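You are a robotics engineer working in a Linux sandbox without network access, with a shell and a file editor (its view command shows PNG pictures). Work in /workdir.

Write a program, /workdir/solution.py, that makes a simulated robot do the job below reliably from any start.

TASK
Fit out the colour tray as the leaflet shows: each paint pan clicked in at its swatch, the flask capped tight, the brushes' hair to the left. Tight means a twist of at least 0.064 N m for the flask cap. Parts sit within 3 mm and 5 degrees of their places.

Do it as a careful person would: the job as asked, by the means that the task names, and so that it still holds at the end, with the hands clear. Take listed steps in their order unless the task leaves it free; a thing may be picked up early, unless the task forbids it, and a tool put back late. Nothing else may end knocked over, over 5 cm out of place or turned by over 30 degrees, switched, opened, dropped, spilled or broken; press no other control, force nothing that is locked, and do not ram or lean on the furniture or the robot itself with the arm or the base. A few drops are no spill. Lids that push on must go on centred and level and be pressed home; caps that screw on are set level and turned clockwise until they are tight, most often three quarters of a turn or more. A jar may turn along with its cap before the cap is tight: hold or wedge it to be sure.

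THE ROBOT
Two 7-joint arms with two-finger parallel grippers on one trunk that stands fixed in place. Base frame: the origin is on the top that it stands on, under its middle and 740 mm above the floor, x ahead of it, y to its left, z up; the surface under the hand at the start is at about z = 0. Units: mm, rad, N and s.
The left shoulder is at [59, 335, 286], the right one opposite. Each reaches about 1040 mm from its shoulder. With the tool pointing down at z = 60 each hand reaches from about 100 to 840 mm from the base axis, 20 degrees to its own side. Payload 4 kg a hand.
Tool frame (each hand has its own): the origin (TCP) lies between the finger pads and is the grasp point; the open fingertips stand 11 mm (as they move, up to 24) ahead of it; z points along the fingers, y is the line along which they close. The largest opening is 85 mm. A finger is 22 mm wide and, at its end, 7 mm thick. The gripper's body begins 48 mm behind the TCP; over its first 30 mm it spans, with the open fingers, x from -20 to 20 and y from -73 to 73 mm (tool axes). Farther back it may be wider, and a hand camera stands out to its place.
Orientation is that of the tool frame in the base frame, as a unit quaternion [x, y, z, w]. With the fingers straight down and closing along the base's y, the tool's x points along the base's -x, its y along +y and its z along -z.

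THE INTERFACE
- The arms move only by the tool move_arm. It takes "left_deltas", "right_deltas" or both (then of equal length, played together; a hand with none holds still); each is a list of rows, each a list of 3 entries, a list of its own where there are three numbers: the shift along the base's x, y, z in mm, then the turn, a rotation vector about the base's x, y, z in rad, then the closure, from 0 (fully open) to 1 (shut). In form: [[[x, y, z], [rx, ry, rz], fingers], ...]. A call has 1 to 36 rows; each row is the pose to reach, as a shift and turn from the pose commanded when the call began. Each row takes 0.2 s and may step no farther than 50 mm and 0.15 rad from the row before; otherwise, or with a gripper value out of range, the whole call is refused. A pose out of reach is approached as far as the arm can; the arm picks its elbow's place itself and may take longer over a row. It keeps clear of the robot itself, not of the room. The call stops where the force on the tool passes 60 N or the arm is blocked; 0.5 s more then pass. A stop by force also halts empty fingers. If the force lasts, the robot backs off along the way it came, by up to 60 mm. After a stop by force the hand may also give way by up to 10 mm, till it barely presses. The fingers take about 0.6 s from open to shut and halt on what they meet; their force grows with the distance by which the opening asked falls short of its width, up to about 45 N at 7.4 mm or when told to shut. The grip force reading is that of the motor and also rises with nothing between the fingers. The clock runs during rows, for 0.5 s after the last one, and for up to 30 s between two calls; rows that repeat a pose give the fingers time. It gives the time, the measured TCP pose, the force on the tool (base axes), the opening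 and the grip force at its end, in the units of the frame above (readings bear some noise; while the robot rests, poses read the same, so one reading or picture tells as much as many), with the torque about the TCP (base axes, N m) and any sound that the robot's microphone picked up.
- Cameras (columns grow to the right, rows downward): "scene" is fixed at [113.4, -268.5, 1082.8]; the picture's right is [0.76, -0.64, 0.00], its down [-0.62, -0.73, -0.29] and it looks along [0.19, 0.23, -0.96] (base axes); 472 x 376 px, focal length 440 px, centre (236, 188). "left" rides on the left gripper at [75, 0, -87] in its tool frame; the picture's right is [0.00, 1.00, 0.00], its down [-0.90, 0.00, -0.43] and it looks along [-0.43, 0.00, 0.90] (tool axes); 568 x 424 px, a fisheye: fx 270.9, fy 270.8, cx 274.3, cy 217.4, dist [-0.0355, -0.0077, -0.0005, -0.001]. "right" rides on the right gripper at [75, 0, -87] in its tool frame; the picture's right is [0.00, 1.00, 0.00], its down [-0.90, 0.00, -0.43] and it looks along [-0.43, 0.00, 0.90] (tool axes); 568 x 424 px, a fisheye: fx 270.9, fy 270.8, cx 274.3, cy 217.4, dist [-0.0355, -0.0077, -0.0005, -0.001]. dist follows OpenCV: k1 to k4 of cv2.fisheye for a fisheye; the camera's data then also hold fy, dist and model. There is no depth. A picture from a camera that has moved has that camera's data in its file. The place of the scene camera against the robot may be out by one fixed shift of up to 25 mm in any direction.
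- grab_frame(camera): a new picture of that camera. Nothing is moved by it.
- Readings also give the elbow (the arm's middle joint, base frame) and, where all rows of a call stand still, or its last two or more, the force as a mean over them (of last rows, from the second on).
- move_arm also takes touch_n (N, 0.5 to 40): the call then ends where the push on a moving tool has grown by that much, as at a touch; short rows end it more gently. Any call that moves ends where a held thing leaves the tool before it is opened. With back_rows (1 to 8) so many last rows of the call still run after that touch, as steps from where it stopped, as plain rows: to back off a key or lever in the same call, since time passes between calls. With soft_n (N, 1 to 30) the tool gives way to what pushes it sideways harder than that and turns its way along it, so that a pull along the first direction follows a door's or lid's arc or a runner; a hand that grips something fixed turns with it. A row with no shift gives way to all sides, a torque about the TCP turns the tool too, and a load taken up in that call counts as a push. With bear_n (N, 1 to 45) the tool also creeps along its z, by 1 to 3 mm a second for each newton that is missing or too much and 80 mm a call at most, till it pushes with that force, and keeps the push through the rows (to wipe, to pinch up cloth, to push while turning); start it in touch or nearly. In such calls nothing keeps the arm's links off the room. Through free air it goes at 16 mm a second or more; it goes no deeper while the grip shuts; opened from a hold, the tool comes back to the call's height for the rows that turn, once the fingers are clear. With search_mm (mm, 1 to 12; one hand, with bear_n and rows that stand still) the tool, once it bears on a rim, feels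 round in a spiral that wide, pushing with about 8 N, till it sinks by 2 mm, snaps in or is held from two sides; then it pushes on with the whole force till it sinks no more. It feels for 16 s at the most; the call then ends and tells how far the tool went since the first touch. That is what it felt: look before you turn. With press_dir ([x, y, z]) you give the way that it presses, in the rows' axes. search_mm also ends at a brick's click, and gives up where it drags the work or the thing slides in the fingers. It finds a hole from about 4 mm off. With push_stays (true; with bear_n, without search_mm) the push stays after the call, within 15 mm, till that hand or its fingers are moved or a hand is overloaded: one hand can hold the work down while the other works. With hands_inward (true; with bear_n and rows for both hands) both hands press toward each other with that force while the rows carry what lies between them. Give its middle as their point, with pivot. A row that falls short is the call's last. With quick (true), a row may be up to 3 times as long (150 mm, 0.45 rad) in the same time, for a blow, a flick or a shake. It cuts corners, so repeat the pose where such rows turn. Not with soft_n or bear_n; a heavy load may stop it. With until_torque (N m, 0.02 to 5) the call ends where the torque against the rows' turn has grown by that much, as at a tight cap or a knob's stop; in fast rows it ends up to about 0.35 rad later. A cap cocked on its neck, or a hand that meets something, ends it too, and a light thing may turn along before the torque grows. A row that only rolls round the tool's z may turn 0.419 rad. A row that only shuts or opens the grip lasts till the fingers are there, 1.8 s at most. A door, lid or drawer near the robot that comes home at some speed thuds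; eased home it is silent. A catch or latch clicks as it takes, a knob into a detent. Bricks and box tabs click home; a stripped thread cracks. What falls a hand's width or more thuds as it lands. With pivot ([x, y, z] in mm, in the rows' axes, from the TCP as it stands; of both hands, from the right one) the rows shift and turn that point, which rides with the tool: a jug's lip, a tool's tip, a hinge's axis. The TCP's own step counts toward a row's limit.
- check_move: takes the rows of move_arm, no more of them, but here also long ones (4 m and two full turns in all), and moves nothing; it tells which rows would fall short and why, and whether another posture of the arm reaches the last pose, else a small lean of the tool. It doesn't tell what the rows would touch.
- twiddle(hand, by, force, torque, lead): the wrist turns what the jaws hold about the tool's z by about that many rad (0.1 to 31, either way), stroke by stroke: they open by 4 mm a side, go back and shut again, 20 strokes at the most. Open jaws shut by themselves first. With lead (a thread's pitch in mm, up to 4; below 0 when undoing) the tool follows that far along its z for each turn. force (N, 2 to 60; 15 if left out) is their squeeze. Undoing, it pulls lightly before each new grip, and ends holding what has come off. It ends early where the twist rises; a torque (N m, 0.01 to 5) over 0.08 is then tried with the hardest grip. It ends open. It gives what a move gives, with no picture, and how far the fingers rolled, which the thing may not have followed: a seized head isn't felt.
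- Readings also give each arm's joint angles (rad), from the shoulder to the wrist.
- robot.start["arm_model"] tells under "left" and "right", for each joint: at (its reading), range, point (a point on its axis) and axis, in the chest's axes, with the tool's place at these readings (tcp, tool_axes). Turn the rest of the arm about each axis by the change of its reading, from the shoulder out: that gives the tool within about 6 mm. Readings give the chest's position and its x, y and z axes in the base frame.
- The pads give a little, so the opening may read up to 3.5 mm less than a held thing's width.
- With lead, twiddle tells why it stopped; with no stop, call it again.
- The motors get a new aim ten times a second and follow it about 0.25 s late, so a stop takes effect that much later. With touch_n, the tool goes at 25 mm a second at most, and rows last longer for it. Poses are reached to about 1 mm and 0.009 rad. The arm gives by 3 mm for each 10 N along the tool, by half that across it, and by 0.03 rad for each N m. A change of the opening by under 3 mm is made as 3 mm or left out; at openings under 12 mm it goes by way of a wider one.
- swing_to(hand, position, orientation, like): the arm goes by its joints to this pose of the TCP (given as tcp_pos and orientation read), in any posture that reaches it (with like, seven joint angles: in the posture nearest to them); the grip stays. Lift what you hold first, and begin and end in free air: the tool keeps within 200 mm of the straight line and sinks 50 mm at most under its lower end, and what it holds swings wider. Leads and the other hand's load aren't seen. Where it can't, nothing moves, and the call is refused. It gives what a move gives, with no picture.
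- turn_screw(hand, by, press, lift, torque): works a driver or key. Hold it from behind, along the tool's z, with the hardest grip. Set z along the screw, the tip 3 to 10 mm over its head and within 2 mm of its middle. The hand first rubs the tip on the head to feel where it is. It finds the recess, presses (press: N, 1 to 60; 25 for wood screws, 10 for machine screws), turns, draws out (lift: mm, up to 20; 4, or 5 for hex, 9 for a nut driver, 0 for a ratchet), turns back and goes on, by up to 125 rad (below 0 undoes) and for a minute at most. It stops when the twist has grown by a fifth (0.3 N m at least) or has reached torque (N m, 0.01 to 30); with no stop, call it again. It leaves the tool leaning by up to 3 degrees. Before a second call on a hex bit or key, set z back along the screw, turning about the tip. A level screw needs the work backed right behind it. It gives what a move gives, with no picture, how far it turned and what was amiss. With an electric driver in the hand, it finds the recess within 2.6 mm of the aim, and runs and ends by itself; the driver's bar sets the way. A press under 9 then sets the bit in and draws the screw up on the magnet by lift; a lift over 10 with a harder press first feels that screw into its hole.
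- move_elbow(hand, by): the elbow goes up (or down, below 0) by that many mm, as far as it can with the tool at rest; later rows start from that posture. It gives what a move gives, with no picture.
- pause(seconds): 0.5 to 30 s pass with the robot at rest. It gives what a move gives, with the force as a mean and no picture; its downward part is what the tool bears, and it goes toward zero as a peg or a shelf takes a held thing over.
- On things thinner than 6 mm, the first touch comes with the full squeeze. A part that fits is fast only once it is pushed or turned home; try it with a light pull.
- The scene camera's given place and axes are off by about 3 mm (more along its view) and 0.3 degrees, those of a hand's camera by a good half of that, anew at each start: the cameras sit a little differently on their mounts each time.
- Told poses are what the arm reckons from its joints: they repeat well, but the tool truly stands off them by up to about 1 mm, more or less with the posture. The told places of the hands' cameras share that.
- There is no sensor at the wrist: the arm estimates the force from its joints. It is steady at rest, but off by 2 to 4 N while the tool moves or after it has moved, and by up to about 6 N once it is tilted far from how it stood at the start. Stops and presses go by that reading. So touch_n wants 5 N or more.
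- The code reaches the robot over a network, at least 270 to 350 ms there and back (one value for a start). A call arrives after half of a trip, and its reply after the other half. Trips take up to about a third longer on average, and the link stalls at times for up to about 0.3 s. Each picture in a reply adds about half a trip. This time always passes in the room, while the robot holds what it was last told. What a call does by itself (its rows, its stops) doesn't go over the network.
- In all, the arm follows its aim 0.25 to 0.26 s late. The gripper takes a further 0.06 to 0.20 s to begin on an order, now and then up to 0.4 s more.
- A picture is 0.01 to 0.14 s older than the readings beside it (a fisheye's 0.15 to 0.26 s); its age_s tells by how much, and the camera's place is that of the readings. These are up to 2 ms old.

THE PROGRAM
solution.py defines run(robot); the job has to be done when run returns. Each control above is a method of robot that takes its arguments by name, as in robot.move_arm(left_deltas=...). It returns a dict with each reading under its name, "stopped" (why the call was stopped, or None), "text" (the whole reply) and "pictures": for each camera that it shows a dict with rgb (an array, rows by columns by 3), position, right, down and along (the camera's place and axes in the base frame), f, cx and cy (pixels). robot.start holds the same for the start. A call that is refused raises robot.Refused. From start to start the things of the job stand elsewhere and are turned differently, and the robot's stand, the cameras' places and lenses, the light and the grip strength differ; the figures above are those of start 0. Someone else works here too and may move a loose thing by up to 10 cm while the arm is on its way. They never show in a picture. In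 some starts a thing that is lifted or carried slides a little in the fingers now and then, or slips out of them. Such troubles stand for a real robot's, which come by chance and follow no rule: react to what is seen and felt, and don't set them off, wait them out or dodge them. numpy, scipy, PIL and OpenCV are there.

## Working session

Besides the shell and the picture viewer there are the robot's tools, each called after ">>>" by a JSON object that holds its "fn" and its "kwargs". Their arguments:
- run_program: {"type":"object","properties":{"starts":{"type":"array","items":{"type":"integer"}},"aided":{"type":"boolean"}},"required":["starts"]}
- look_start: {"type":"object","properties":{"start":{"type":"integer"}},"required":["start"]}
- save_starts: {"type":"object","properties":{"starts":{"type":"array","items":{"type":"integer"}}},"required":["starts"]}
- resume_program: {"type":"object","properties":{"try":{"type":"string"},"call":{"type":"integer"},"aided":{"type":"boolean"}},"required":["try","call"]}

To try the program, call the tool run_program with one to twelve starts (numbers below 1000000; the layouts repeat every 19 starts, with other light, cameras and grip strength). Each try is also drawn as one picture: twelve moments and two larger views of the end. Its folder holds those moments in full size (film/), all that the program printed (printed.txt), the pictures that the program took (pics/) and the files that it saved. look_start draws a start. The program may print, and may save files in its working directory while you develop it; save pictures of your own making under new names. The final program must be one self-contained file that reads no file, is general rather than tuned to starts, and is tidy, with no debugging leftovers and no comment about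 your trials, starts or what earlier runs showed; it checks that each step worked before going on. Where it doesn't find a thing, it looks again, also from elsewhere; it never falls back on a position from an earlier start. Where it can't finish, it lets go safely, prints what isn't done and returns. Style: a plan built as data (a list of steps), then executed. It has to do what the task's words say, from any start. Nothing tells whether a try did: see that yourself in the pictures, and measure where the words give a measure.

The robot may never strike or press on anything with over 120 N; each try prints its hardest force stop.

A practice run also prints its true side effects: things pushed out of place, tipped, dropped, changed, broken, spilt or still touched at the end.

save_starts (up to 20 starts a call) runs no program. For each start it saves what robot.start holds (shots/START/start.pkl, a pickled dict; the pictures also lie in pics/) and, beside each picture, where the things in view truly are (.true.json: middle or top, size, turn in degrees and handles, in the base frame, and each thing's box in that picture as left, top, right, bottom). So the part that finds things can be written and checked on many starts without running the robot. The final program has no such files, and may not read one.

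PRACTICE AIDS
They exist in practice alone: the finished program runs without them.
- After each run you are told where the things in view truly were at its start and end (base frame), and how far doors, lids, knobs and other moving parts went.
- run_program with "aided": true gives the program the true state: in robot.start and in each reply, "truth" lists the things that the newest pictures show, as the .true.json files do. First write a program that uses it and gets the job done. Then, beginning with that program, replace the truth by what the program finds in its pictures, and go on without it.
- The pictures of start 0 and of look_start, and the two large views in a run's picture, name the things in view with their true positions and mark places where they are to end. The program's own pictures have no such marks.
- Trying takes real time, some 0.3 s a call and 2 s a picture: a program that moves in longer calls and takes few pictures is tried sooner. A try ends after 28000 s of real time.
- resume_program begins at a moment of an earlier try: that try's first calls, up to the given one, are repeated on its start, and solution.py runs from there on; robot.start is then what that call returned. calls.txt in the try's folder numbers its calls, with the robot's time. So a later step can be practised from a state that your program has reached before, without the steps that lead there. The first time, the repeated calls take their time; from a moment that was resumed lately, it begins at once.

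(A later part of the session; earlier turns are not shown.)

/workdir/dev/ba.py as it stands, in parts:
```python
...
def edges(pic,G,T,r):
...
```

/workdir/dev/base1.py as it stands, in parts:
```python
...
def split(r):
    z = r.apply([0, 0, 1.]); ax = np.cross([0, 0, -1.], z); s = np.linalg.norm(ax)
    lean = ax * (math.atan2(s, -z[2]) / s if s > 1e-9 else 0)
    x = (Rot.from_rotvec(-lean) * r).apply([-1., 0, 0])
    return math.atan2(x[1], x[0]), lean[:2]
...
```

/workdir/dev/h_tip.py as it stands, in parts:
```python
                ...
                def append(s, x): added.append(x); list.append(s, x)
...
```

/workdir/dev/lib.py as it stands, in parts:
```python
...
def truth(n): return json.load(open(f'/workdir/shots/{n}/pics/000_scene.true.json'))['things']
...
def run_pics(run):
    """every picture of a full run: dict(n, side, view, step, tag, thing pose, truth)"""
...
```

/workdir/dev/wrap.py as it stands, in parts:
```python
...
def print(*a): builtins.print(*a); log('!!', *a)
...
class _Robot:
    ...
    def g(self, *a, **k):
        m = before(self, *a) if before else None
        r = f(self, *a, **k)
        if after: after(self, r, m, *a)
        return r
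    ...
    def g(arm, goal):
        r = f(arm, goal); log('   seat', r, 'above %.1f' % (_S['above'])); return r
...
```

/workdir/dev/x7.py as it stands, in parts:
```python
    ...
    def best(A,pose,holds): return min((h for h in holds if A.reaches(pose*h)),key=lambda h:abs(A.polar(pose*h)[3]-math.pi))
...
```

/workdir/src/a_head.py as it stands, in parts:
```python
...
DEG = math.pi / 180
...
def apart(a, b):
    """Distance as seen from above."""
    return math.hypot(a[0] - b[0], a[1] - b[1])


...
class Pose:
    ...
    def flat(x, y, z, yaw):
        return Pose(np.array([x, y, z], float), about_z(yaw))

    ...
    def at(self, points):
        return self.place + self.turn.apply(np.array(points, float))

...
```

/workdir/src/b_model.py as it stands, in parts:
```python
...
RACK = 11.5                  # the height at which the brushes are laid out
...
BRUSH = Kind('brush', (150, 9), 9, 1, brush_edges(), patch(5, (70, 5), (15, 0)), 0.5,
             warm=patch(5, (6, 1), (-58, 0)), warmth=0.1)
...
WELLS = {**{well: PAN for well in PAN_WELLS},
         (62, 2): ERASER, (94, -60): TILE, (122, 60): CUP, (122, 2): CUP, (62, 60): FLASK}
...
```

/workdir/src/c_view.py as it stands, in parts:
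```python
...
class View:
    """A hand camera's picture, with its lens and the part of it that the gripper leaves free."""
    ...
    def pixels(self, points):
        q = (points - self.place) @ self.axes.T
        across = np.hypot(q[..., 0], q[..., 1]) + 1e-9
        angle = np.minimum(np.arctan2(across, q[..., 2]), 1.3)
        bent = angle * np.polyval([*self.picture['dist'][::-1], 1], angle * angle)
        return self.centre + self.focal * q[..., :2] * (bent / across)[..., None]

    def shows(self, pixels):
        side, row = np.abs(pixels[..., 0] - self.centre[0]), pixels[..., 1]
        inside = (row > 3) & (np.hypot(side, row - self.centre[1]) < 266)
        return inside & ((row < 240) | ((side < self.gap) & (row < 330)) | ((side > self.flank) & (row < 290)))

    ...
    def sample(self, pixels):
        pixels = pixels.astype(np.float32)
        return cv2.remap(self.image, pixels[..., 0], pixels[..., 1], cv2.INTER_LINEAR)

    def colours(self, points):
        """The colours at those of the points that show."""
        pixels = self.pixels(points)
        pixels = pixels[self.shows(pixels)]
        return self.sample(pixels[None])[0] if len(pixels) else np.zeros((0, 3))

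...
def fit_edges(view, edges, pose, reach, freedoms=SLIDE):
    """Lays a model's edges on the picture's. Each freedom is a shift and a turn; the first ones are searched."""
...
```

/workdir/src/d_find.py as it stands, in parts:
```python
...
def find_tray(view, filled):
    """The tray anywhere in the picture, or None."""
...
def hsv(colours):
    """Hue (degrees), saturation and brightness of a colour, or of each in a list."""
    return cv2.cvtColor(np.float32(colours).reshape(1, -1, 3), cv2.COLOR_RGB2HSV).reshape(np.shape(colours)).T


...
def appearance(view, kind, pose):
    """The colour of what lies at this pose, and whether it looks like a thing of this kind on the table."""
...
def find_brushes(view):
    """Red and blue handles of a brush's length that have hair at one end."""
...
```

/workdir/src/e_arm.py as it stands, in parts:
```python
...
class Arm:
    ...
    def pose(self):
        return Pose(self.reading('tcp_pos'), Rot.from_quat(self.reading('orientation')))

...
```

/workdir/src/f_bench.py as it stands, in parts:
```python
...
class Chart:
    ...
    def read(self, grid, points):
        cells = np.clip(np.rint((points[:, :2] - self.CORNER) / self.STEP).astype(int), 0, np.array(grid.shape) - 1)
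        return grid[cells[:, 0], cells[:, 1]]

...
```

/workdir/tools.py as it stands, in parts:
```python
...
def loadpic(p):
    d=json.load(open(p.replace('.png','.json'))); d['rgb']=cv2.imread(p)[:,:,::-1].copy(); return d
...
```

```bash
cd /workdir && python dev/sum.py 034; ls runs/034_start2036 runs/034_start2036/film
```

```text
034_start2033 ['[]'] survey 53s | yellow 30s l 1.1 | orange 24s r S 4.0 | red 17s r S 4.7 | pink 19s r S 4.8 | purple 21s l 1.0 | blue 68s r !#105 it is not where it was seen! look F r S 3.7 | teal 19s r S 4.5 | green 22s l 1.2 | buff 22s l S 3.7 | umber 18s l 1.3 | grey 16s l 1.3 | black 17s l 1.2 | eraser 25s l S 0.5 | mixing tile 35s r S -0.0 | back cup 34s r>-30 r 0.3 | front cup 17s r -0.4 | flask 33s r>-16 r -0.1 | flask cap 90s r>-23 r S T0.400 3.3 | red brush 16s r -0.7 | blue brush 21s r -0.7 | cpu 59
034_start2034 ["['blue brush']"] survey 61s | yellow 34s l S 4.9 | orange 51s l>-36 l S 5.1 | red 16s l 1.0 | pink 26s r 0.7 | purple 26s l S 4.6 | blue 27s r 1.0 | teal 25s l S 3.8 | green 17s l 1.3 | buff 30s r S 4.0 | umber 21s l 1.5 | grey 34s r S 4.9 | black 19s r 1.1 | eraser 23s r S -0.1 | mixing tile 17s r 0.0 | back cup 38s l S -2.2 | front cup 30s r S -3.7 | flask 22s r S 0.1 | flask cap 90s r>-30 r T0.380 3.6 | red brush 21s r -0.8 | blue brush 103s look look look look look look look look look look look look look look look look l -0.6 | cpu 65
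034_start2035 ['[]'] survey 64s | yellow 29s l -0.2 | orange 51s l>-30 l 1.2 | red 23s l S 3.3 | pink 19s l S 4.5 | purple 19s l 1.5 | blue 26s r 0.5 | teal 43s l>-16 l S 4.1 | green 16s l 1.1 | buff 33s l>-30 l 2.0 | umber 18s l 1.1 | grey 38s l>-30 l 1.2 | black 20s l 1.2 | eraser 16s l -0.1 | mixing tile 23s r 0.3 | back cup 18s r -0.2 | front cup 18s r -0.1 | flask 17s r -0.0 | flask cap 74s l T0.230 3.2 | red brush 16s l -0.7 | blue brush 22s l -0.6 | cpu 59
034_start2036 ['red bru 524,20 q58/1?', '[]'] survey 53s | yellow 28s l 1.8 | orange 32s l>-23 l -0.0 | red 20s l S 4.2 | pink 29s r S 3.4 | purple 25s l S 4.4 | blue 29s r S 5.7 | teal 39s r>-16 r S 5.0 | green 21s l -0.1 | buff 147s r STOP#164 the held thing left the tool  q [  82    !#164 it slipped out of the fingers! look r STOP#189 the held thing left the tool  q [ 76  42 !#189 it slipped out of the fingers! look F r>0 look F l S 3.4 | umber 18s l S 4.2 | grey 16s l 0.5 | black 136s l STOP#273 the held thing left the tool  q [ 12  23 !#273 it slipped out of the fingers! look F l>-38 l>-32 look F l S 4.6 | eraser 20s r 0.2 | mixing tile 91s r S FAIL#373:2.2 !#373 it could not be seated! r S -0.5 | back cup 22s l 0.1 | front cup 173s l>-23 STOP#412 the held thing left the tool  q [  71    !#412 it slipped out of the fingers! look F l>-32 !#439 the fingers did not close on it! look F r>-8 r>-32 look F r 0.4 | flask 23s l 0.0 | flask cap 154s l>-16 l T0.130 FAIL#549:-2.6 !#549 it could not be seated! l S T0.280 2.8 | red brush 17s l -0.8 | blue brush 22s l -0.7 | cpu 129
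034_start2037 ['[]'] survey 53s | yellow 31s l 1.2 | orange 57s l STOP#58 the held thing left the tool  q [ 57  29 !#58 it slipped out of the fingers! look F l 1.4 | red 16s l 1.2 | pink 16s l 1.0 | purple 17s l 1.4 | blue 16s l 0.8 | teal 18s l S 4.3 | green 16s l 1.3 | buff 15s l 1.1 | umber 21s l S 6.4 | grey 36s l S 0.9 | black 17s l 1.4 | eraser 75s l>-16 l S FAIL#219:2.3 !#219 it could not be seated! l 0.0 | mixing tile 23s r 0.4 | back cup 17s r -0.0 | front cup 17s r -0.0 | flask 15s r 0.2 | flask cap 82s r>-16 r T0.440 3.1 | red brush 16s r -1.4 | blue brush 87s r !#316 the fingers did not close on it! look F r>0 look F r -0.6 | cpu 75
034_start2038 ['[]'] survey 57s | yellow 73s l !#43 it is not where it was seen! look F r 1.8 | orange 68s l>-36 l 1.2 | red 20s l 1.1 | pink 265s r STOP#125 the held thing left the tool ['head pan, !#125 it slipped out of the fingers! look F r>0 look F r>-32 !#174 the fingers met something on the way down! look F r>0 r>36 r>-32 look F r 1.1 | purple 29s l S 4.4 | blue 31s r S 4.5 | teal 23s r S 4.3 | green 20s r S 4.3 | buff 16s r 1.5 | umber 22s r S 3.9 | grey 99s r>-16 r STOP#355 the held thing left the tool ['head pan, !#355 it slipped out of the fingers! look F l>0 l 1.3 | black 18s l 1.2 | eraser 26s l S 0.0 | mixing tile 92s r STOP#425 the held thing left the tool ['head pan, !#425 it slipped out of the fingers! look F r S -0.5 | back cup 18s r 0.3 | front cup 40s r>-36 r -0.3 | flask 52s r>-42 r -0.2 | flask cap 87s r>-23 r T0.330 3.4 | red brush 17s r -1.0 | blue brush 27s r -0.5 | cpu 172
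034_start2039 ['[]'] survey 64s | yellow 85s l !#42 it is not where it was seen! look F l S 1.2 | orange 37s l>-36 l 1.2 | red 17s l 1.3 | pink 19s l 1.2 | purple 24s l S 4.6 | blue 27s r S 3.8 | teal 27s l S 4.2 | green 18s l 1.2 | buff 19s l S 4.0 | umber 17s l 0.2 | grey 36s l>-23 l 1.4 | black 20s l 1.3 | eraser 25s l S 0.1 | mixing tile 55s r>-23 r S 0.3 | back cup 16s r 0.5 | front cup 21s r 0.0 | flask 24s l -0.1 | flask cap 87s l>-23 l T0.190 3.3 | red brush 17s l -0.7 | blue brush 22s l -0.6 | cpu 64
034_start2040 ['[]'] survey 53s | yellow 34s l S 4.3 | orange 45s l>-23 l S 4.5 | red 20s l 1.6 | pink 23s l S 4.2 | purple 28s l 1.1 | blue 23s r 1.4 | teal 23s r S 5.0 | green 23s l -0.2 | buff 25s l S 4.3 | umber 21s l S 4.4 | grey 27s r S 4.1 | black 20s r 1.4 | eraser 25s r S 0.2 | mixing tile 22s r -0.0 | back cup 19s r 0.0 | front cup 24s r 0.2 | flask 19s r 0.1 | flask cap 87s r>-23 r S T0.280 3.4 | red brush 22s r -0.5 | blue brush 24s r -0.7 | cpu 45
runs/034_start2036:
calls.txt
film
film.png
held.pkl
log.txt
pics
printed.txt
solution.py

runs/034_start2036/film:
00_0s.png
01_36s.png
02_77s.png
03_118s.png
04_173s.png
05_242s.png
06_387s.png
07_534s.png
08_710s.png
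09_829s.png
10_977s.png
11_1126s.png
```

```bash
cd /workdir && cat runs/034_start2036/printed.txt | head; python -c "
from PIL import Image
print(Image.open('runs/034_start2036/film.png').size, Image.open('runs/034_start2036/film/11_1126s.png').size)"; ls dev | tr '\n' ' '
```

```text
buff pan: it slipped out of the fingers
buff pan: it slipped out of the fingers
black pan: it slipped out of the fingers
mixing tile: it could not be seated
front cup: it slipped out of the fingers
front cup: the fingers did not close on it
flask cap: it could not be seated
(1280, 1000) (640, 400)
ba.py base0.py base1.py build.sh e1.py e2.py e3.py e4.py e5.py e6.py ev.sh h_drop.py h_edge.py h_late.py h_roll.py h_slip.py h_tip.py lib.py m1.py m5.py m6.py m7.py m8.py m9.py meas.py meas2.py meas3.py pics.py quiet.py showlog.py sl.sh sub.py sum.py t1.py t10.py t11.py t12.py t13.py t14.py t15.py t16.py t17.py t18.py t19.py t2.py t20.py t21.py t22.py t23.py t24.py t25.py t26.py t27.py t28.py t3.py t30.py t31.py t32.py t33.py t34.py t35.py t36.py t4.py t40.py t41.py t42.py t43.py t44.py t45.py t46.py t47.py t48.py t49.py t5.py t50.py t51.py t52.py t53.py t54.py t6.py t7.py t8.py t9.py wrap.py x7.py x8.py 
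```

View /workdir/runs/034_start2036/film.png

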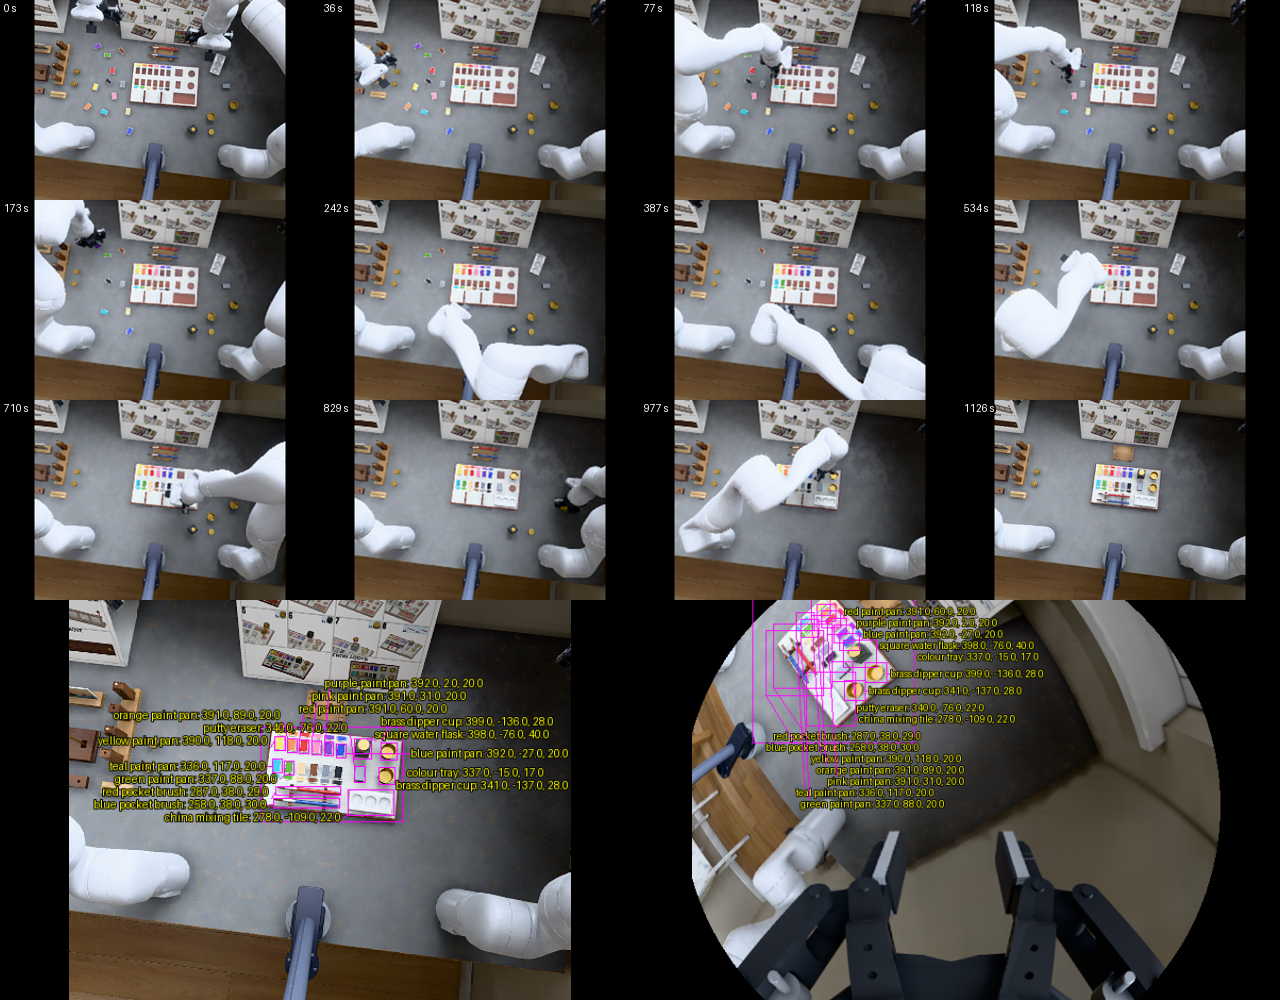

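```bash
cd /workdir && cat dev/lib.py; cat dev/pics.py; awk '/== flask cap/,/== red brush/' runs/034_start2036/log.txt | grep -v "check\|vias" | cut -c1-260 | sed -n 18,70p
```

```text
import sys,time,os; sys.path.insert(0,'/workdir')
from tools import *
for f in sorted(glob.glob('/workdir/src/[a-z]_*.py')): exec(compile(open(f).read(),f,'exec'))
np.set_printoptions(precision=2,suppress=True,linewidth=200)
def survey(n):
    d=sorted(glob.glob(f'/workdir/runs/00[678]_start{n}'))[-1]
    ps=[p for p in sorted(glob.glob(d+'/pics/*.png'),key=lambda p:int(os.path.basename(p).split('_')[0])) if 'scene' not in p]
    vs=[View(loadpic(p),85,np.zeros(6)) for p in ps]
    for v,p in zip(vs,ps): v.path=p
    return vs
def truth(n): return json.load(open(f'/workdir/shots/{n}/pics/000_scene.true.json'))['things']
def calibrated(n):
    vs=survey(n); pl,yaw=pickle.load(open('/workdir/v/trays.pkl','rb'))[n]; out={}
    for side in ('left','right'):
        mine=[v for v in vs if side in v.path]; fs=[(v,refit_tray(v,Pose.flat(pl[0],pl[1],0,yaw),())) for v in mine]; fs=[(v,f) for v,f in fs if f and f.share>.85]
        m,tray=calibrate(*zip(*fs)); out[side]=(m,tray,0)
        for v in mine: v.set_mount(m)
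    return vs,out
KINDS=[PAN,ERASER,TILE,CUP,FLASK,CAP]
KN={k.name:k for k in KINDS+[BRUSH]}
def sightings(n):
    rows,pl,yaw=pickle.load(open(f'/workdir/v/s{n}.pkl','rb'))
    return [Sighting(KN[k],Pose.flat(*p,y),t,q,d) for k,p,y,t,q,d in rows],Pose.flat(*pl,yaw)

def views_of(n):
    vs=survey(n); m=pickle.load(open('/workdir/v/mounts.pkl','rb'))[n]
    for v in vs: v.set_mount(m['left' if 'left' in v.path else 'right'])
    pl,yaw=pickle.load(open('/workdir/v/trays.pkl','rb'))[n]
    return vs,Pose.flat(pl[0],pl[1],0,yaw)

import re
def run_pics(run):
    """every picture of a full run: dict(n, side, view, step, tag, thing pose, truth)"""
    d='/workdir/runs/'+run; L=open(d+'/log.txt').read().split('\n'); ps=[p for p in sorted(glob.glob(d+'/pics/*.png'),key=lambda p:int(os.path.basename(p).split('_')[0])) if not os.path.basename(p).startswith('000')]
    m=[l for l in L if l.startswith('   mounts')][0]; ms=[np.array(eval(x)) for x in re.findall(r'array\((\[[^]]*\])\)',m)]
    out=[]; step=None; w={'r':85,'l':85}; take=None; tray=None
    for i,l in enumerate(L):
        if l.startswith('== '): step=l[3:].split(' cpu')[0]
        if l.startswith('   take'): t=re.findall(r'-?[\d.]+',l); take=Pose.flat(*map(float,t[:3]),float(t[3])*DEG)
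        g=re.match(r'#\d+ [\d.]+ ([lr]) .* w ([\d.]+) F',l)
        if g: w[g[1]]=float(g[2])
        g=re.match(r'#(\d+) pic (\w+) ?(.*)',l)
        if g:
            side=g[2]; v=View(loadpic(ps[len(out)]),w[side[0]],ms[side=='left']); v.path=ps[len(out)]
            tag='pick' if L[i+1].startswith('   sight') else 'held' if L[i+2].startswith('   held') else 'look'
            out.append(dict(run=run,n=int(g[1]),side=side,view=v,step=step,tag=tag,take=take,truth=[dict(zip(('name','centre','yaw','tilt'),t)) for t in (eval(g[3]) if g[3] else []) if 'colour' not in t[0]],next=L[i+1:i+3]))
    return out
def kind_of(step): return next(s.kind for s in make_plan(list(PAINTS)) if s.name==step)
def crop(view,pose,kind,half=70,z=3,draw=True):
    c=view.pixels(pose.at([0,0,kind.height])); im=view.picture['rgb'][:,:,::-1]
    M=np.array([[z,0,z*(half-c[0])],[0,z,z*(half-c[1])]],float); o=cv2.warpAffine(np.ascontiguousarray(im),M,(2*half*z,2*half*z),flags=cv2.INTER_CUBIC)
    if draw:
        for p in view.pixels(pose.at(kind.edges[:,:3])): cv2.circle(o,tuple(np.rint((p-c+half)*z).astype(int)),1,(255,0,255),-1)
    return o
# dev/pics.py RUN n n n ...: montage of the pictures taken at these logged call numbers
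import sys,glob,re,os,cv2,numpy as np
d='/workdir/runs/'+sys.argv[1]; ps=[p for p in sorted(glob.glob(d+'/pics/*.png'),key=lambda p:int(os.path.basename(p).split('_')[0])) if not os.path.basename(p).startswith('000')]
ns=[int(m[1]) for m in re.finditer(r'^#(\d+) pic',open(d+'/log.txt').read(),re.M)]
ims=[]
for a in sys.argv[2:]:
    k=int(np.argmin(np.abs(np.array(ns)-int(a)))); im=cv2.imread(ps[k]); cv2.putText(im,str(ns[k]),(5,20),0,.7,(0,255,255),2); ims.append(im)
c=3 if len(ims)>4 or len(ims)==3 else min(2,len(ims))
while len(ims)%c: ims.append(ims[0]*0)
cv2.imwrite('/workdir/v/a.png',np.vstack([np.hstack(ims[k:k+c]) for k in range(0,len(ims),c)]))
#536 958.7 l 1  [ 161.2 -161.3   27. ] [-112.2   -0.1] w 25.7 F [-1.   0.2  2.5] Mz 0.01   q [  87   46   14   95  -16   40 -131]
#538 963.0 l 15  [398.1 -75.8  97.4] [-89.7   0.1] w 25.7 F [-0.1  0.1  1.6] Mz 0.05   q [  63   42   22   86  -18   54 -125]
#539 pic left 
   tray True share 0.96 seen 0.52 dz 0.2
   held [ 0.2  0.  27. ] -> [ 0.2  0.  27. ] part at [398.1 -75.6  70.4] -89.7 tray [337.8 -14.2   0. ] -89.3
#540 965.1 l 2 {'touch_n': 6} [398.9 -75.6  80.4] [-89.2   0.2] w 25.7 F [-0.4 -1.2  1. ] Mz -0.12   q [  63   44   22   87  -19   52 -125]
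#541 976.8 l twiddle0 {'hand': 'left', 'by': 13, 'force': 25, 'torque': 0.128, 'lead': 2.5} [398.7 -75.4  80. ] [-110.8    0.1] w 38.3 F [-1.5 -1.6  0.8] Mz -0.09 the twist at the wrist rose to the torque asked for ['fingers rolled: 0.332', 'strokes: 2'] q [  
#542 978.7 l 1  [398.5 -75.5  80. ] [-110.8    0.1] w 25.7 F [-1.5 -1.6  1. ] Mz -0.05   q [  59   43   16   87  -14   51 -107]
#543 979.9 l 2  [398.2 -75.4  79.8] [-116.4    0.2] w 25.7 F [-0.9  0.5 -0.2] Mz -0.05   q [  59   43   15   87  -13   51 -102]
#544 981.1 l 2  [398.  -75.6  79.8] [-122.1    0.2] w 25.7 F [-0.1  0.2  1.2] Mz 0.0   q [ 58  43  13  87 -12  50 -98]
#545 982.3 l 2  [398.1 -75.7  79.8] [-127.8    0.2] w 25.7 F [-1.9 -0.4  0.6] Mz -0.09   q [ 57  43  12  86 -11  50 -93]
#546 983.6 l 2  [398.  -75.7  79.8] [-133.4    0.1] w 25.7 F [-1.3 -1.6  1.3] Mz 0.0   q [ 56  43  10  86  -9  50 -88]
#547 984.8 l 1  [398.1 -75.7  79.7] [-133.4    0.1] w 38.3 F [-0.2 -1.3  1.3] Mz -0.13   q [ 56  43  11  86  -9  50 -88]
   twist 0.130
#548 1002.4 l twiddle0 {'hand': 'left', 'by': -2.332, 'force': 25, 'lead': -2.5} [398.2 -74.9  86.2] [-119.3    0.3] w 25.9 F [-1.3 -0.9 -0.1] Mz -0.16 it has come off its thread and is still held ['fingers rolled: -2.339', 'strokes: 3'] q [  59   43   15   86
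#549 1003.4 l 1  [398.1 -74.8  85.9] [-119.3    0.3] w 25.9 F [-1.4 -0.8  0.1] Mz -0.16   q [  59   43   15   86  -13   51 -100]
   seat False above -2.6
!! flask cap: it could not be seated
#550 1004.4 l 1  [398.  -74.7 101.1] [-119.3    0.4] w 25.9 F [ 0.4 -1.   0.2] Mz -0.05   q [  59   41   15   86  -12   53 -100]
#552 1010.4 l 12  [180.2 -80.1  46.6] [-150.     0.1] w 25.9 F [-0.5 -1.   1.6] Mz -0.11   q [ 78  37   6 109  -7  33 -96]
#553 1012.1 l 1 {'touch_n': 6} [179.8 -79.7  24.3] [-150.     0.1] w 25.9 F [ 0.  -1.4  1.3] Mz -0.12   q [ 77  40   6 110  -8  29 -96]
#554 1013.7 l 2  [179.4 -80.3  59.1] [-150.     0.1] w 36.7 F [ 0.6 -0.8 -0.9] Mz -0.07   q [ 78  35   7 109  -7  35 -96]
   take [180. -80.   0.] -150.0 (25.5,) q1.03 2 left w 25.5 lean 0 direct
#556 1019.2 l 10  [180.5 -80.   54.2] [-127.6   -0.1] w 39.7 F [-0.1 -0.7  2.2] Mz 0.03   q [  81   36   12  109  -13   34 -113]
#557 pic left 
   sight ('[180.8 -79.9   0. ] -150.0', 'share 0.98', array([41., 36.,  1.]))
#558 1021.6 l 2 {'touch_n': 12} [180.6 -79.6  26.8] [-127.6   -0.2] w 39.7 F [ 0.3 -0.5  1.7] Mz -0.02   q [  81   39   11  110  -14   30 -112]
#559 1023.7 l 1  [180.6 -79.7  26.6] [-127.6   -0.2] w 25.9 F [ 0.3 -0.8  1.5] Mz -0.05   q [  81   40   11  110  -14   30 -112]
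#561 1027.8 l 14  [398.7 -75.2  97.2] [-89.    0.1] w 25.9 F [ 0.  -0.3  0.9] Mz -0.08   q [  64   43   24   86  -20   54 -124]
#562 pic left 
   tray True share 0.96 seen 0.52 dz 0.3
   held [-0.1  0.  26.6] -> [-0.1  0.  26.6] part at [398.7 -75.2  70.6] -89.0 tray [337.8 -14.4   0. ] -89.3
#563 1029.7 l 2 {'touch_n': 6} [398.8 -76.2  92.2] [-89.    0.1] w 25.9 F [-0.4  0.3  1.5] Mz -0.04 stopped in row 2 (left hand): touch  q [  64   43   24   86  -20   54 -124]
#564 1035.0 l 3 {'bear_n': 8, 'search_mm': 3.5} [397.3 -74.3  85.4] [-89.5  -0.3] w 25.7 F [ 0.3 -1.3  1.6] Mz 0.05 stopped in row 3 (left hand): it sank and bears again, or is held from two sides ['the left tool went since the first touch: [-1.8, 2.4, -6.4]']
#565 1079.8 l twiddle0 {'hand': 'left', 'by': 13, 'force': 25, 'torque': 0.128, 'lead': 2.5} [396.9 -74.6  83.5] [-217.9   -0.1] w 38.9 F [-0.5  0.   0.4] Mz -0.09 the twist at the wrist rose to the torque asked for ['fingers rolled: 9.233', 'strokes: 5'] q [ 
#566 1081.7 l 1  [396.9 -74.6  83.5] [-217.9   -0.1] w 25.7 F [-0.4  0.1  0.9] Mz -0.06   q [ 45  43  -8  86   6  50 -17]
#567 1083.0 l 2  [397.1 -74.5  83.5] [-223.1   -0.1] w 25.7 F [-0.4 -0.6 -0.4] Mz 0.23   q [ 44  43  -9  86   7  50 -13]
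#568 1084.2 l 1  [397.1 -74.5  83.5] [-223.6   -0.1] w 38.9 F [-0.7 -0.4 -0.9] Mz -0.05   q [ 44  43  -9  86   8  50 -12]
   twist 0.280
#569 1086.3 l 2  [396.6 -74.5 118. ] [-223.6   -0.1] w 49.7 F [ 0.2 -0.6  1.2] Mz -0.05   q [ 44  40 -10  85   7  55 -12]
   seat True above 2.8
== red brush cpu 128
```

```bash
cd /workdir && cat > dev/endview.py <<'EOF'
# dev/endview.py RUNPREFIX...: for each run the last hand picture of the tray from above + the film's last frame
exec(open('dev/lib.py').read())
rows=[]
for pat in sys.argv[1:]:
  for d in sorted(glob.glob('runs/'+pat+'*')):
    ps=[p for p in sorted(glob.glob(d+'/pics/*.png'),key=lambda p:int(os.path.basename(p).split('_')[0])) if 'scene' not in p]
    filled=list(WELLS); best=None
    for p in ps[::-1][:5]:
        v=View(loadpic(p),12,np.zeros(6)); f=find_tray(v,filled)
        if f and (best is None or f.seen*f.share>best[0]): best=(f.seen*f.share,v,f)
    _,v,f=best; x,y=np.meshgrid(np.arange(-165,165,.8),np.arange(100,-100,-.8))
    P=Pose.flat(*f.pose.place[:2],0,f.pose.yaw).at(np.dstack([x,y,0*x+25]).reshape(-1,3)).reshape(*x.shape,3)
    a=v.sample(v.pixels(P)).clip(0,255).astype(np.uint8)[...,::-1].copy()
    fr=cv2.imread(sorted(glob.glob(d+'/film/*.png'))[-1])
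    hs=cv2.cvtColor(fr,cv2.COLOR_BGR2HSV); m=((hs[...,1]>130)&(hs[...,2]>150)&(hs[...,0]>40)&(hs[...,0]<150)).astype(np.float32)
    _,_,_,(cx,cy)=cv2.minMaxLoc(cv2.GaussianBlur(m,(0,0),20))
    b=cv2.resize(cv2.getRectSubPix(fr,(170,170),(cx+15,cy)),(250,250),interpolation=cv2.INTER_CUBIC)
    o=np.hstack([a,b]); cv2.putText(o,d.split('start')[1],(3,14),0,.5,(0,255,0),2); rows.append(o)
if len(rows)%2: rows.append(rows[0]*0)
cv2.imwrite('v/a.png',np.vstack([np.hstack(rows[k:k+2]) for k in range(0,len(rows),2)]))
EOF
timeout 500 python dev/endview.py 034
```

```text
(no output)
```

View /workdir/v/a.png

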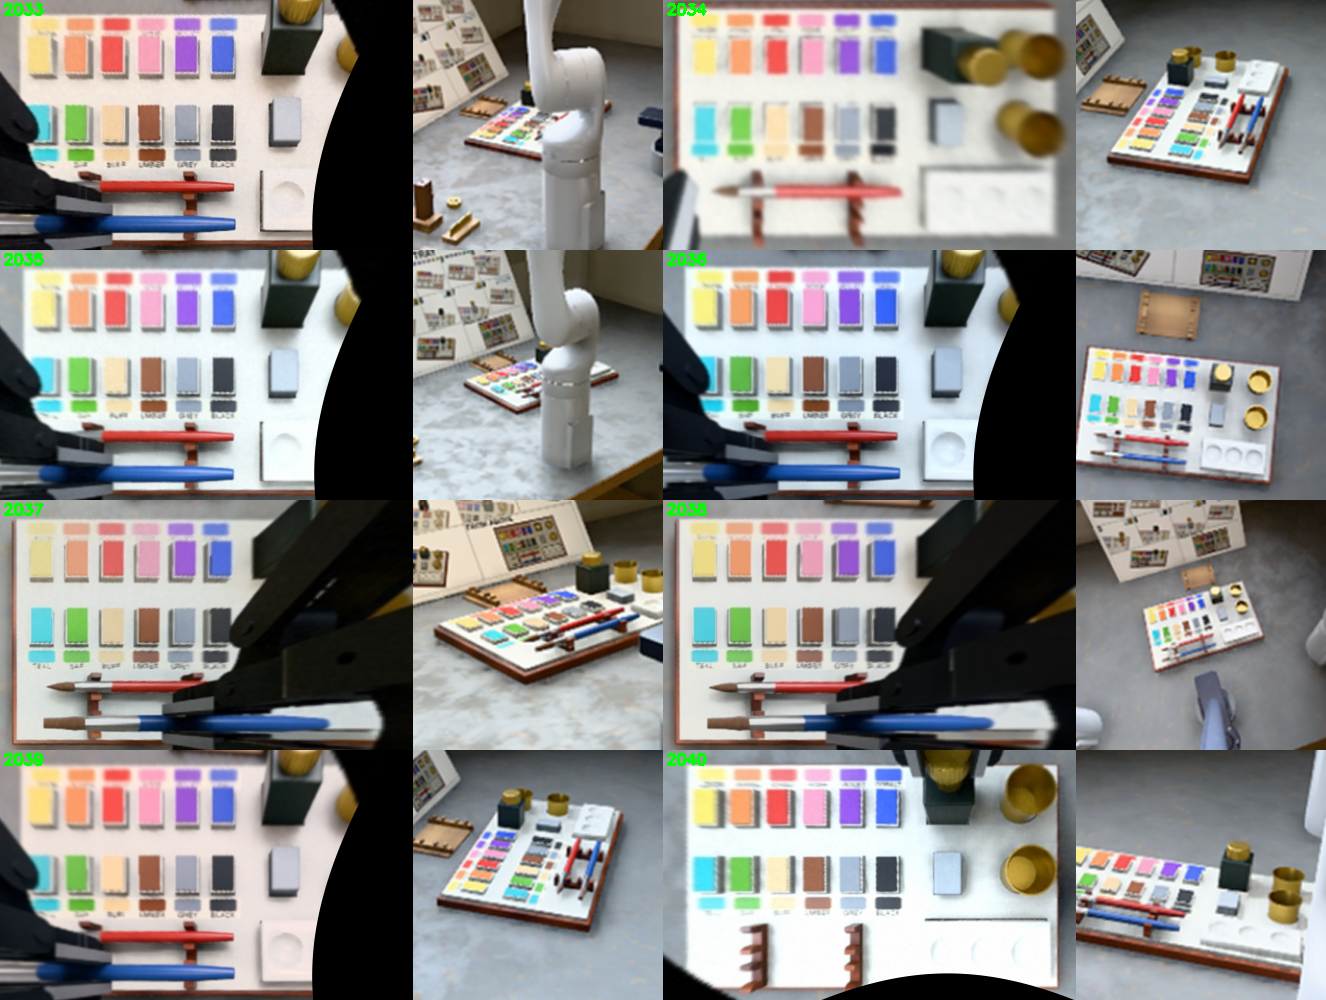

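```bash
cd /workdir && cat > dev/t55.py <<'EOF'
# brush detection per survey picture: why not found
exec(open('dev/t43.py').read().split("if __name__")[0])
cv2.setNumThreads(1)
for run in sys.argv[1:]:
    P=[p for p in run_pics(run) if p['step'] is None]; T=[t for t in truth(int(run.split('start')[1])%19) if 'brush' in t['name']]
    for t in T:
        out=[]
        for p in P:
            v=p['view']; pose=Pose.flat(*t['centre'][:2],RACK,t['yaw']*DEG)
            if not v.shows(v.pixels(pose.at(BRUSH.edges[:,:3]))).mean()>.8: continue
            got=any(apart(o.pose.place,pose.place)<10 for o in find_brushes(v))
            f=fit_edges(v,BRUSH.edges,pose,np.array([5,5,2.])); tint,lk=appearance(v,BRUSH,f.pose)
            c=np.median(v.colours(f.pose.at(BRUSH.face)),0)/v.grey; w=hsv(np.median(v.colours(f.pose.at(BRUSH.warm)),0)/v.grey)
            out.append('%s%d d%d %s sh%.2f h%d s%.2f %s'%(p['side'][0],p['n'],np.linalg.norm(v.place-pose.place),'Y' if got else 'n',f.share,*hsv(c)[:2],'' if lk else 'unlikely(%d,%.2f)'%tuple(w[:2])))
        print(run,t['name'][:4],' | '.join(out),flush=True)
EOF
timeout 500 python dev/t55.py 034_start2034 030_start2017 030_start2020 034_start2036 030_start2015; awk '/== blue brush/,/^cpu/' runs/034_start2037/log.txt | grep -v "check\|vias" | cut -c1-200 | head -40
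```

```text
== blue brush cpu 62
   take [ 479.8 -177.5   11.5] 91.0 (150, 9) q0.97 2 right w 9 lean 0 direct
#311 588.2 r 24  [ 472.7 -169.9  109.9] [-96.8  -0.3] w 22.4 F [ 0.8  0.9 -0.5] Mz 0.16   q [ 24  31   5 103  -3  44  65]
#312 590.0 r 5  [ 479.1 -177.4   61.9] [-89.2   0.1] w 22.4 F [ 0.9  0.4 -0.7] Mz 0.16   q [ 22  37   3 105  -3  37  73]
#313 pic right 
   sight ('[ 481.1 -178.7   11.5] 89.5', 'share 0.59', array([-44., -33.,   0.]))
#314 592.3 r 2 {'touch_n': 12} [ 480.9 -178.4   36.1] [-90.2   0. ] w 22.4 F [ 1.  -0.4 -0.2] Mz 0.24   q [ 21  40   2 105  -3  33  73]
#315 593.7 r 1  [ 480.9 -178.4   36.5] [-90.2   0. ] w 18.6 F [ 1.2 -0.2  0.2] Mz 0.25   q [ 21  40   2 105  -3  33  73]
#316 595.4 r 1  [ 480.9 -178.4   36.5] [-90.2   0. ] w 21.7 F [ 1.  -0.3 -0.3] Mz 0.26   q [ 21  40   2 106  -3  33  73]
!! blue brush: the fingers did not close on it
#317 596.6 r 2  [ 481.2 -178.8  109.8] [-90.2   0.1] w 21.7 F [ 1.6  0.5 -1.3] Mz 0.12   q [ 21  32   2 103  -2  44  72]
#319 598.4 r 3  [ 479.4 -246.   168.5] [-90.4   4.1] w 84.7 F [ 1.3  1.8 -0.7] Mz 0.07   q [  9  24   2 102  -6  52  85]
#320 pic right 
#322 600.6 r 3  [ 535.8 -207.2  184.2] [-90.3  -8.7] w 84.7 F [ 0.7  1.3 -0.9] Mz 0.27   q [23 32  6 85  5 64 69]
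#323 pic right 
#325 603.0 r 4  [ 422.4 -207.7  184.3] [-90.4  -8.2] w 84.7 F [-0.1 -0.2 -2. ] Mz -0.04   q [ 28  20   5 106   6  56  62]
#326 pic right 
#328 604.9 r 1  [ 435.6 -233.2  175. ] [-90.2   0.2] w 84.7 F [ 0.7  0.4 -1.3] Mz 0.06   q [ 16  19   3 109  -1  51  77]
#329 606.4 r 3  [ 422.9 -282.7  155.7] [-90.3  16. ] w 84.7 F [ 1.5  0.7 -0.7] Mz 0.03   q [-18  21 -16 115 -14  45 103]
#330 pic right 
#332 608.7 r 4  [ 536.3 -281.8  154.9] [-90.4  16.8] w 84.7 F [0.2 0.3 0.7] Mz 0.02   q [-14  33 -14  93 -10  54  98]
#333 pic right 
   tray True share 0.96 seen 0.66 dz -1.1
   things blue br 481,-130 q100/8 MISSING []
   fallen 5 views at [ 479.8 -177.5   11.5] ('[ 480.7 -129.5   13. ] -90.0', (150, 9), 9, '0.76', 'tilt 0')
   take [ 480.7 -129.5   13. ] -90.0 (156, 15) q0.98R 4 right w 15 lean 0 staged
#335 616.1 r 3  [ 506.3 -164.   121.2] [-90.2   3.7] w 28.1 F [0.7 1.7 0.4] Mz 0.08   q [13 33 -7 97  0 47 70]
#336 617.7 r 4  [ 480.7 -128.8   63.9] [-89.8   0.1] w 28.1 F [0.9 0.1 0.2] Mz 0.18   q [ 22  38  -3 101   3  39  61]
#337 619.5 r 2 {'touch_n': 12} [ 480.6 -129.8   38. ] [-89.8   0.1] w 28.1 F [-0.6  0.5  0.1] Mz 0.28   q [ 22  41  -3 102   3  36  61]
#338 620.9 r 1  [ 480.4 -129.8   37.7] [-90.4   0.2] w 8.7 F [-0.2  1.2  0.2] Mz 0.25   q [ 23  41  -3 102   3  36  61]
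#340 626.0 r 18  [360.3 139.7  44.1] [-59.7  -0.1] w 8.7 F [ 0.8 -0.1 -0.6] Mz 0.34   q [ 51  50 -10  80  10  50  54]
#341 627.9 r 1 {'touch_n': 6} [361.  140.2  25.8] [-59.7  -0.2] w 8.7 F [-0.5  0.6  0.3] Mz 0.3 stopped in row 1 (right hand): touch  q [52 52 -9 81 10 48 55]
#342 629.3 r 2  [360.4 139.7  60.3] [-59.7  -0.1] w 19.8 F [ 1.6  0.4 -0.6] Mz 0.04   q [ 51  48 -10  80   9  52  55]
#344 631.7 r 6  [394.3  80.6 168.6] [-59.6   4. ] w 85.1 F [-0.4  1.3  0.9] Mz 0.15   q [ 39  36 -14  82   5  60  65]
#345 pic right 
#347 633.9 r 3  [455.3 131.9 172.5] [-59.7  -0.2] w 85.1 F [ 0.7  0.6 -1. ] Mz 0.02   q [ 44  47 -11  59   9  74  65]
#348 pic right 
#350 636.8 r 7  [282.7 117.1 180. ] [-104.9   -5.1] w 85.1 F [ 0.   0.4 -1.5] Mz 0.19   q [63 35  0 80  1 68 10]
#351 pic right 
#353 638.9 r 2  [296.3  66.3 162.5] [-104.5   11.1] w 85.1 F [0.3 0.5 0.5] Mz 0.12   q [ 53  23  -4 107  -3  38  20]
numpy/_core/fromnumeric.py:3860: RuntimeWarning: Mean of empty slice.
  return _methods._mean(a, axis=axis, dtype=dtype,
numpy/_core/_methods.py:136: RuntimeWarning: invalid value encountered in divide
  ret = um.true_divide(
Traceback (most recent call last):
  File "/workdir/dev/t55.py", line 14, in <module>
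    out.append('%s%d d%d %s sh%.2f h%d s%.2f %s'%(p['side'][0],p['n'],np.linalg.norm(v.place-pose.place),'Y' if got else 'n',f.share,*hsv(c)[:2],'' if lk else 'unlikely(%d,%.2f)'%tuple(w[:2])))
                                                                                                                                                               ~~~~~~~~~~~~~~~~~~~^~~~~~~~~~~~~
ValueError: cannot convert float NaN to integer
```

```bash
cd /workdir && python - <<'EOF'
s=open('dev/t55.py').read()
s=s.replace("out.append('%s%d d%d %s sh%.2f h%d s%.2f %s'","w=np.nan_to_num(w); g=fit_edges(v,BRUSH.edges,pose*Pose.flat(48,0,0,math.pi),np.array([5,5,2.])); out.append('%s%d d%d %s sh%.2f/%.2f h%d s%.2f %s'").replace("f.share,*hsv","f.share,g.share,*hsv").replace("cv2.setNumThreads(1)","cv2.setNumThreads(1); import warnings; warnings.simplefilter('ignore')")
open('dev/t55.py','w').write(s)
EOF
timeout 500 python dev/t55.py 034_start2034 030_start2017 030_start2020 034_start2036 030_start2015 034_start2037; grep "things" runs/034_start2037/log.txt | head -3 | grep -o "blue br[^;]*"; python dev/pics.py 034_start2037 313 320
```

```text
034_start2034 red  r17 d397 Y sh0.98/0.87 h7 s0.75  | r20 d437 Y sh0.65/0.44 h5 s0.73  | l37 d399 n sh0.98/0.70 h7 s0.69 unlikely(0,0.00) | l40 d431 Y sh0.67/0.57 h4 s0.66 
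034_start2034 blue r17 d370 Y sh0.73/0.82 h221 s0.53  | r20 d430 Y sh0.76/0.48 h218 s0.61 unlikely(17,0.09) | l37 d373 n sh0.60/0.56 h227 s0.26 unlikely(0,0.00) | l40 d424 Y sh0.70/0.63 h219 s0.55 
030_start2017 red  r18 d409 n sh0.70/0.92 h1 s0.48  | r21 d448 n sh0.56/0.50 h5 s0.74  | l38 d405 n sh0.82/0.80 h1 s0.45 unlikely(0,0.00) | l41 d425 Y sh0.50/0.57 h5 s0.54 
030_start2017 blue r18 d382 Y sh0.98/0.92 h223 s0.56  | r21 d440 n sh0.67/0.48 h219 s0.62 unlikely(18,0.06) | l38 d378 n sh0.93/0.69 h225 s0.58 unlikely(0,0.00) | l41 d417 Y sh0.63/0.56 h217 s0.55 
030_start2020 red  r17 d410 Y sh0.83/0.85 h3 s0.50  | r20 d448 n sh0.63/0.56 h6 s0.73 unlikely(12,0.08) | l37 d408 n sh0.88/0.67 h2 s0.49 unlikely(0,0.00) | l40 d424 Y sh0.83/0.65 h5 s0.72 
030_start2020 blue r17 d383 n sh0.77/1.00 h228 s0.45  | r20 d441 n sh0.80/0.65 h220 s0.60 unlikely(354,0.04) | l40 d416 Y sh0.69/0.61 h219 s0.58 
034_start2036 red  r18 d411 Y sh0.78/0.85 h1 s0.48  | r21 d448 Y sh0.44/0.44 h4 s0.74  | l37 d407 n sh0.96/0.78 h0 s0.48 unlikely(0,0.00) | l40 d424 Y sh0.63/0.54 h3 s0.67 
034_start2036 blue r18 d384 Y sh0.98/0.92 h222 s0.56  | r21 d440 n sh0.94/0.61 h217 s0.61 unlikely(18,0.08) | l37 d380 n sh0.95/0.73 h221 s0.61 unlikely(0,0.00) | l40 d416 Y sh0.67/0.61 h219 s0.57 
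030_start2015 red  r16 d402 Y sh0.98/0.94 h7 s0.73  | r19 d441 Y sh0.65/0.48 h6 s0.76  | l36 d401 n sh0.98/0.72 h6 s0.72 unlikely(0,0.00) | l39 d430 Y sh0.56/0.65 h23 s0.68 
030_start2015 blue r16 d376 n sh0.94/0.88 h228 s0.49  | r19 d434 n sh0.87/0.63 h219 s0.60 unlikely(19,0.08) | l36 d374 n sh0.90/0.63 h228 s0.50 unlikely(0,0.00) | l39 d423 Y sh0.67/0.61 h220 s0.55 
034_start2037 red  r6 d460 Y sh0.81/0.63 h6 s0.62  | r21 d372 Y sh0.50/0.41 h7 s0.65 unlikely(19,0.09) | l33 d460 n sh0.82/0.50 h5 s0.54 unlikely(0,0.00) | l37 d441 n sh0.78/0.79 h3 s0.52 
034_start2037 blue r6 d438 Y sh0.81/0.69 h223 s0.42  | r21 d363 Y sh0.63/0.41 h221 s0.56  | l33 d441 Y sh0.57/0.37 h221 s0.34  | l37 d416 n sh0.44/0.60 h235 s0.19 
blue br 481,-130 q77/2 MISSING []
blue br 479,-177 q96/2 MISSING []
blue br 481,-130 q100/8 MISSING []
```

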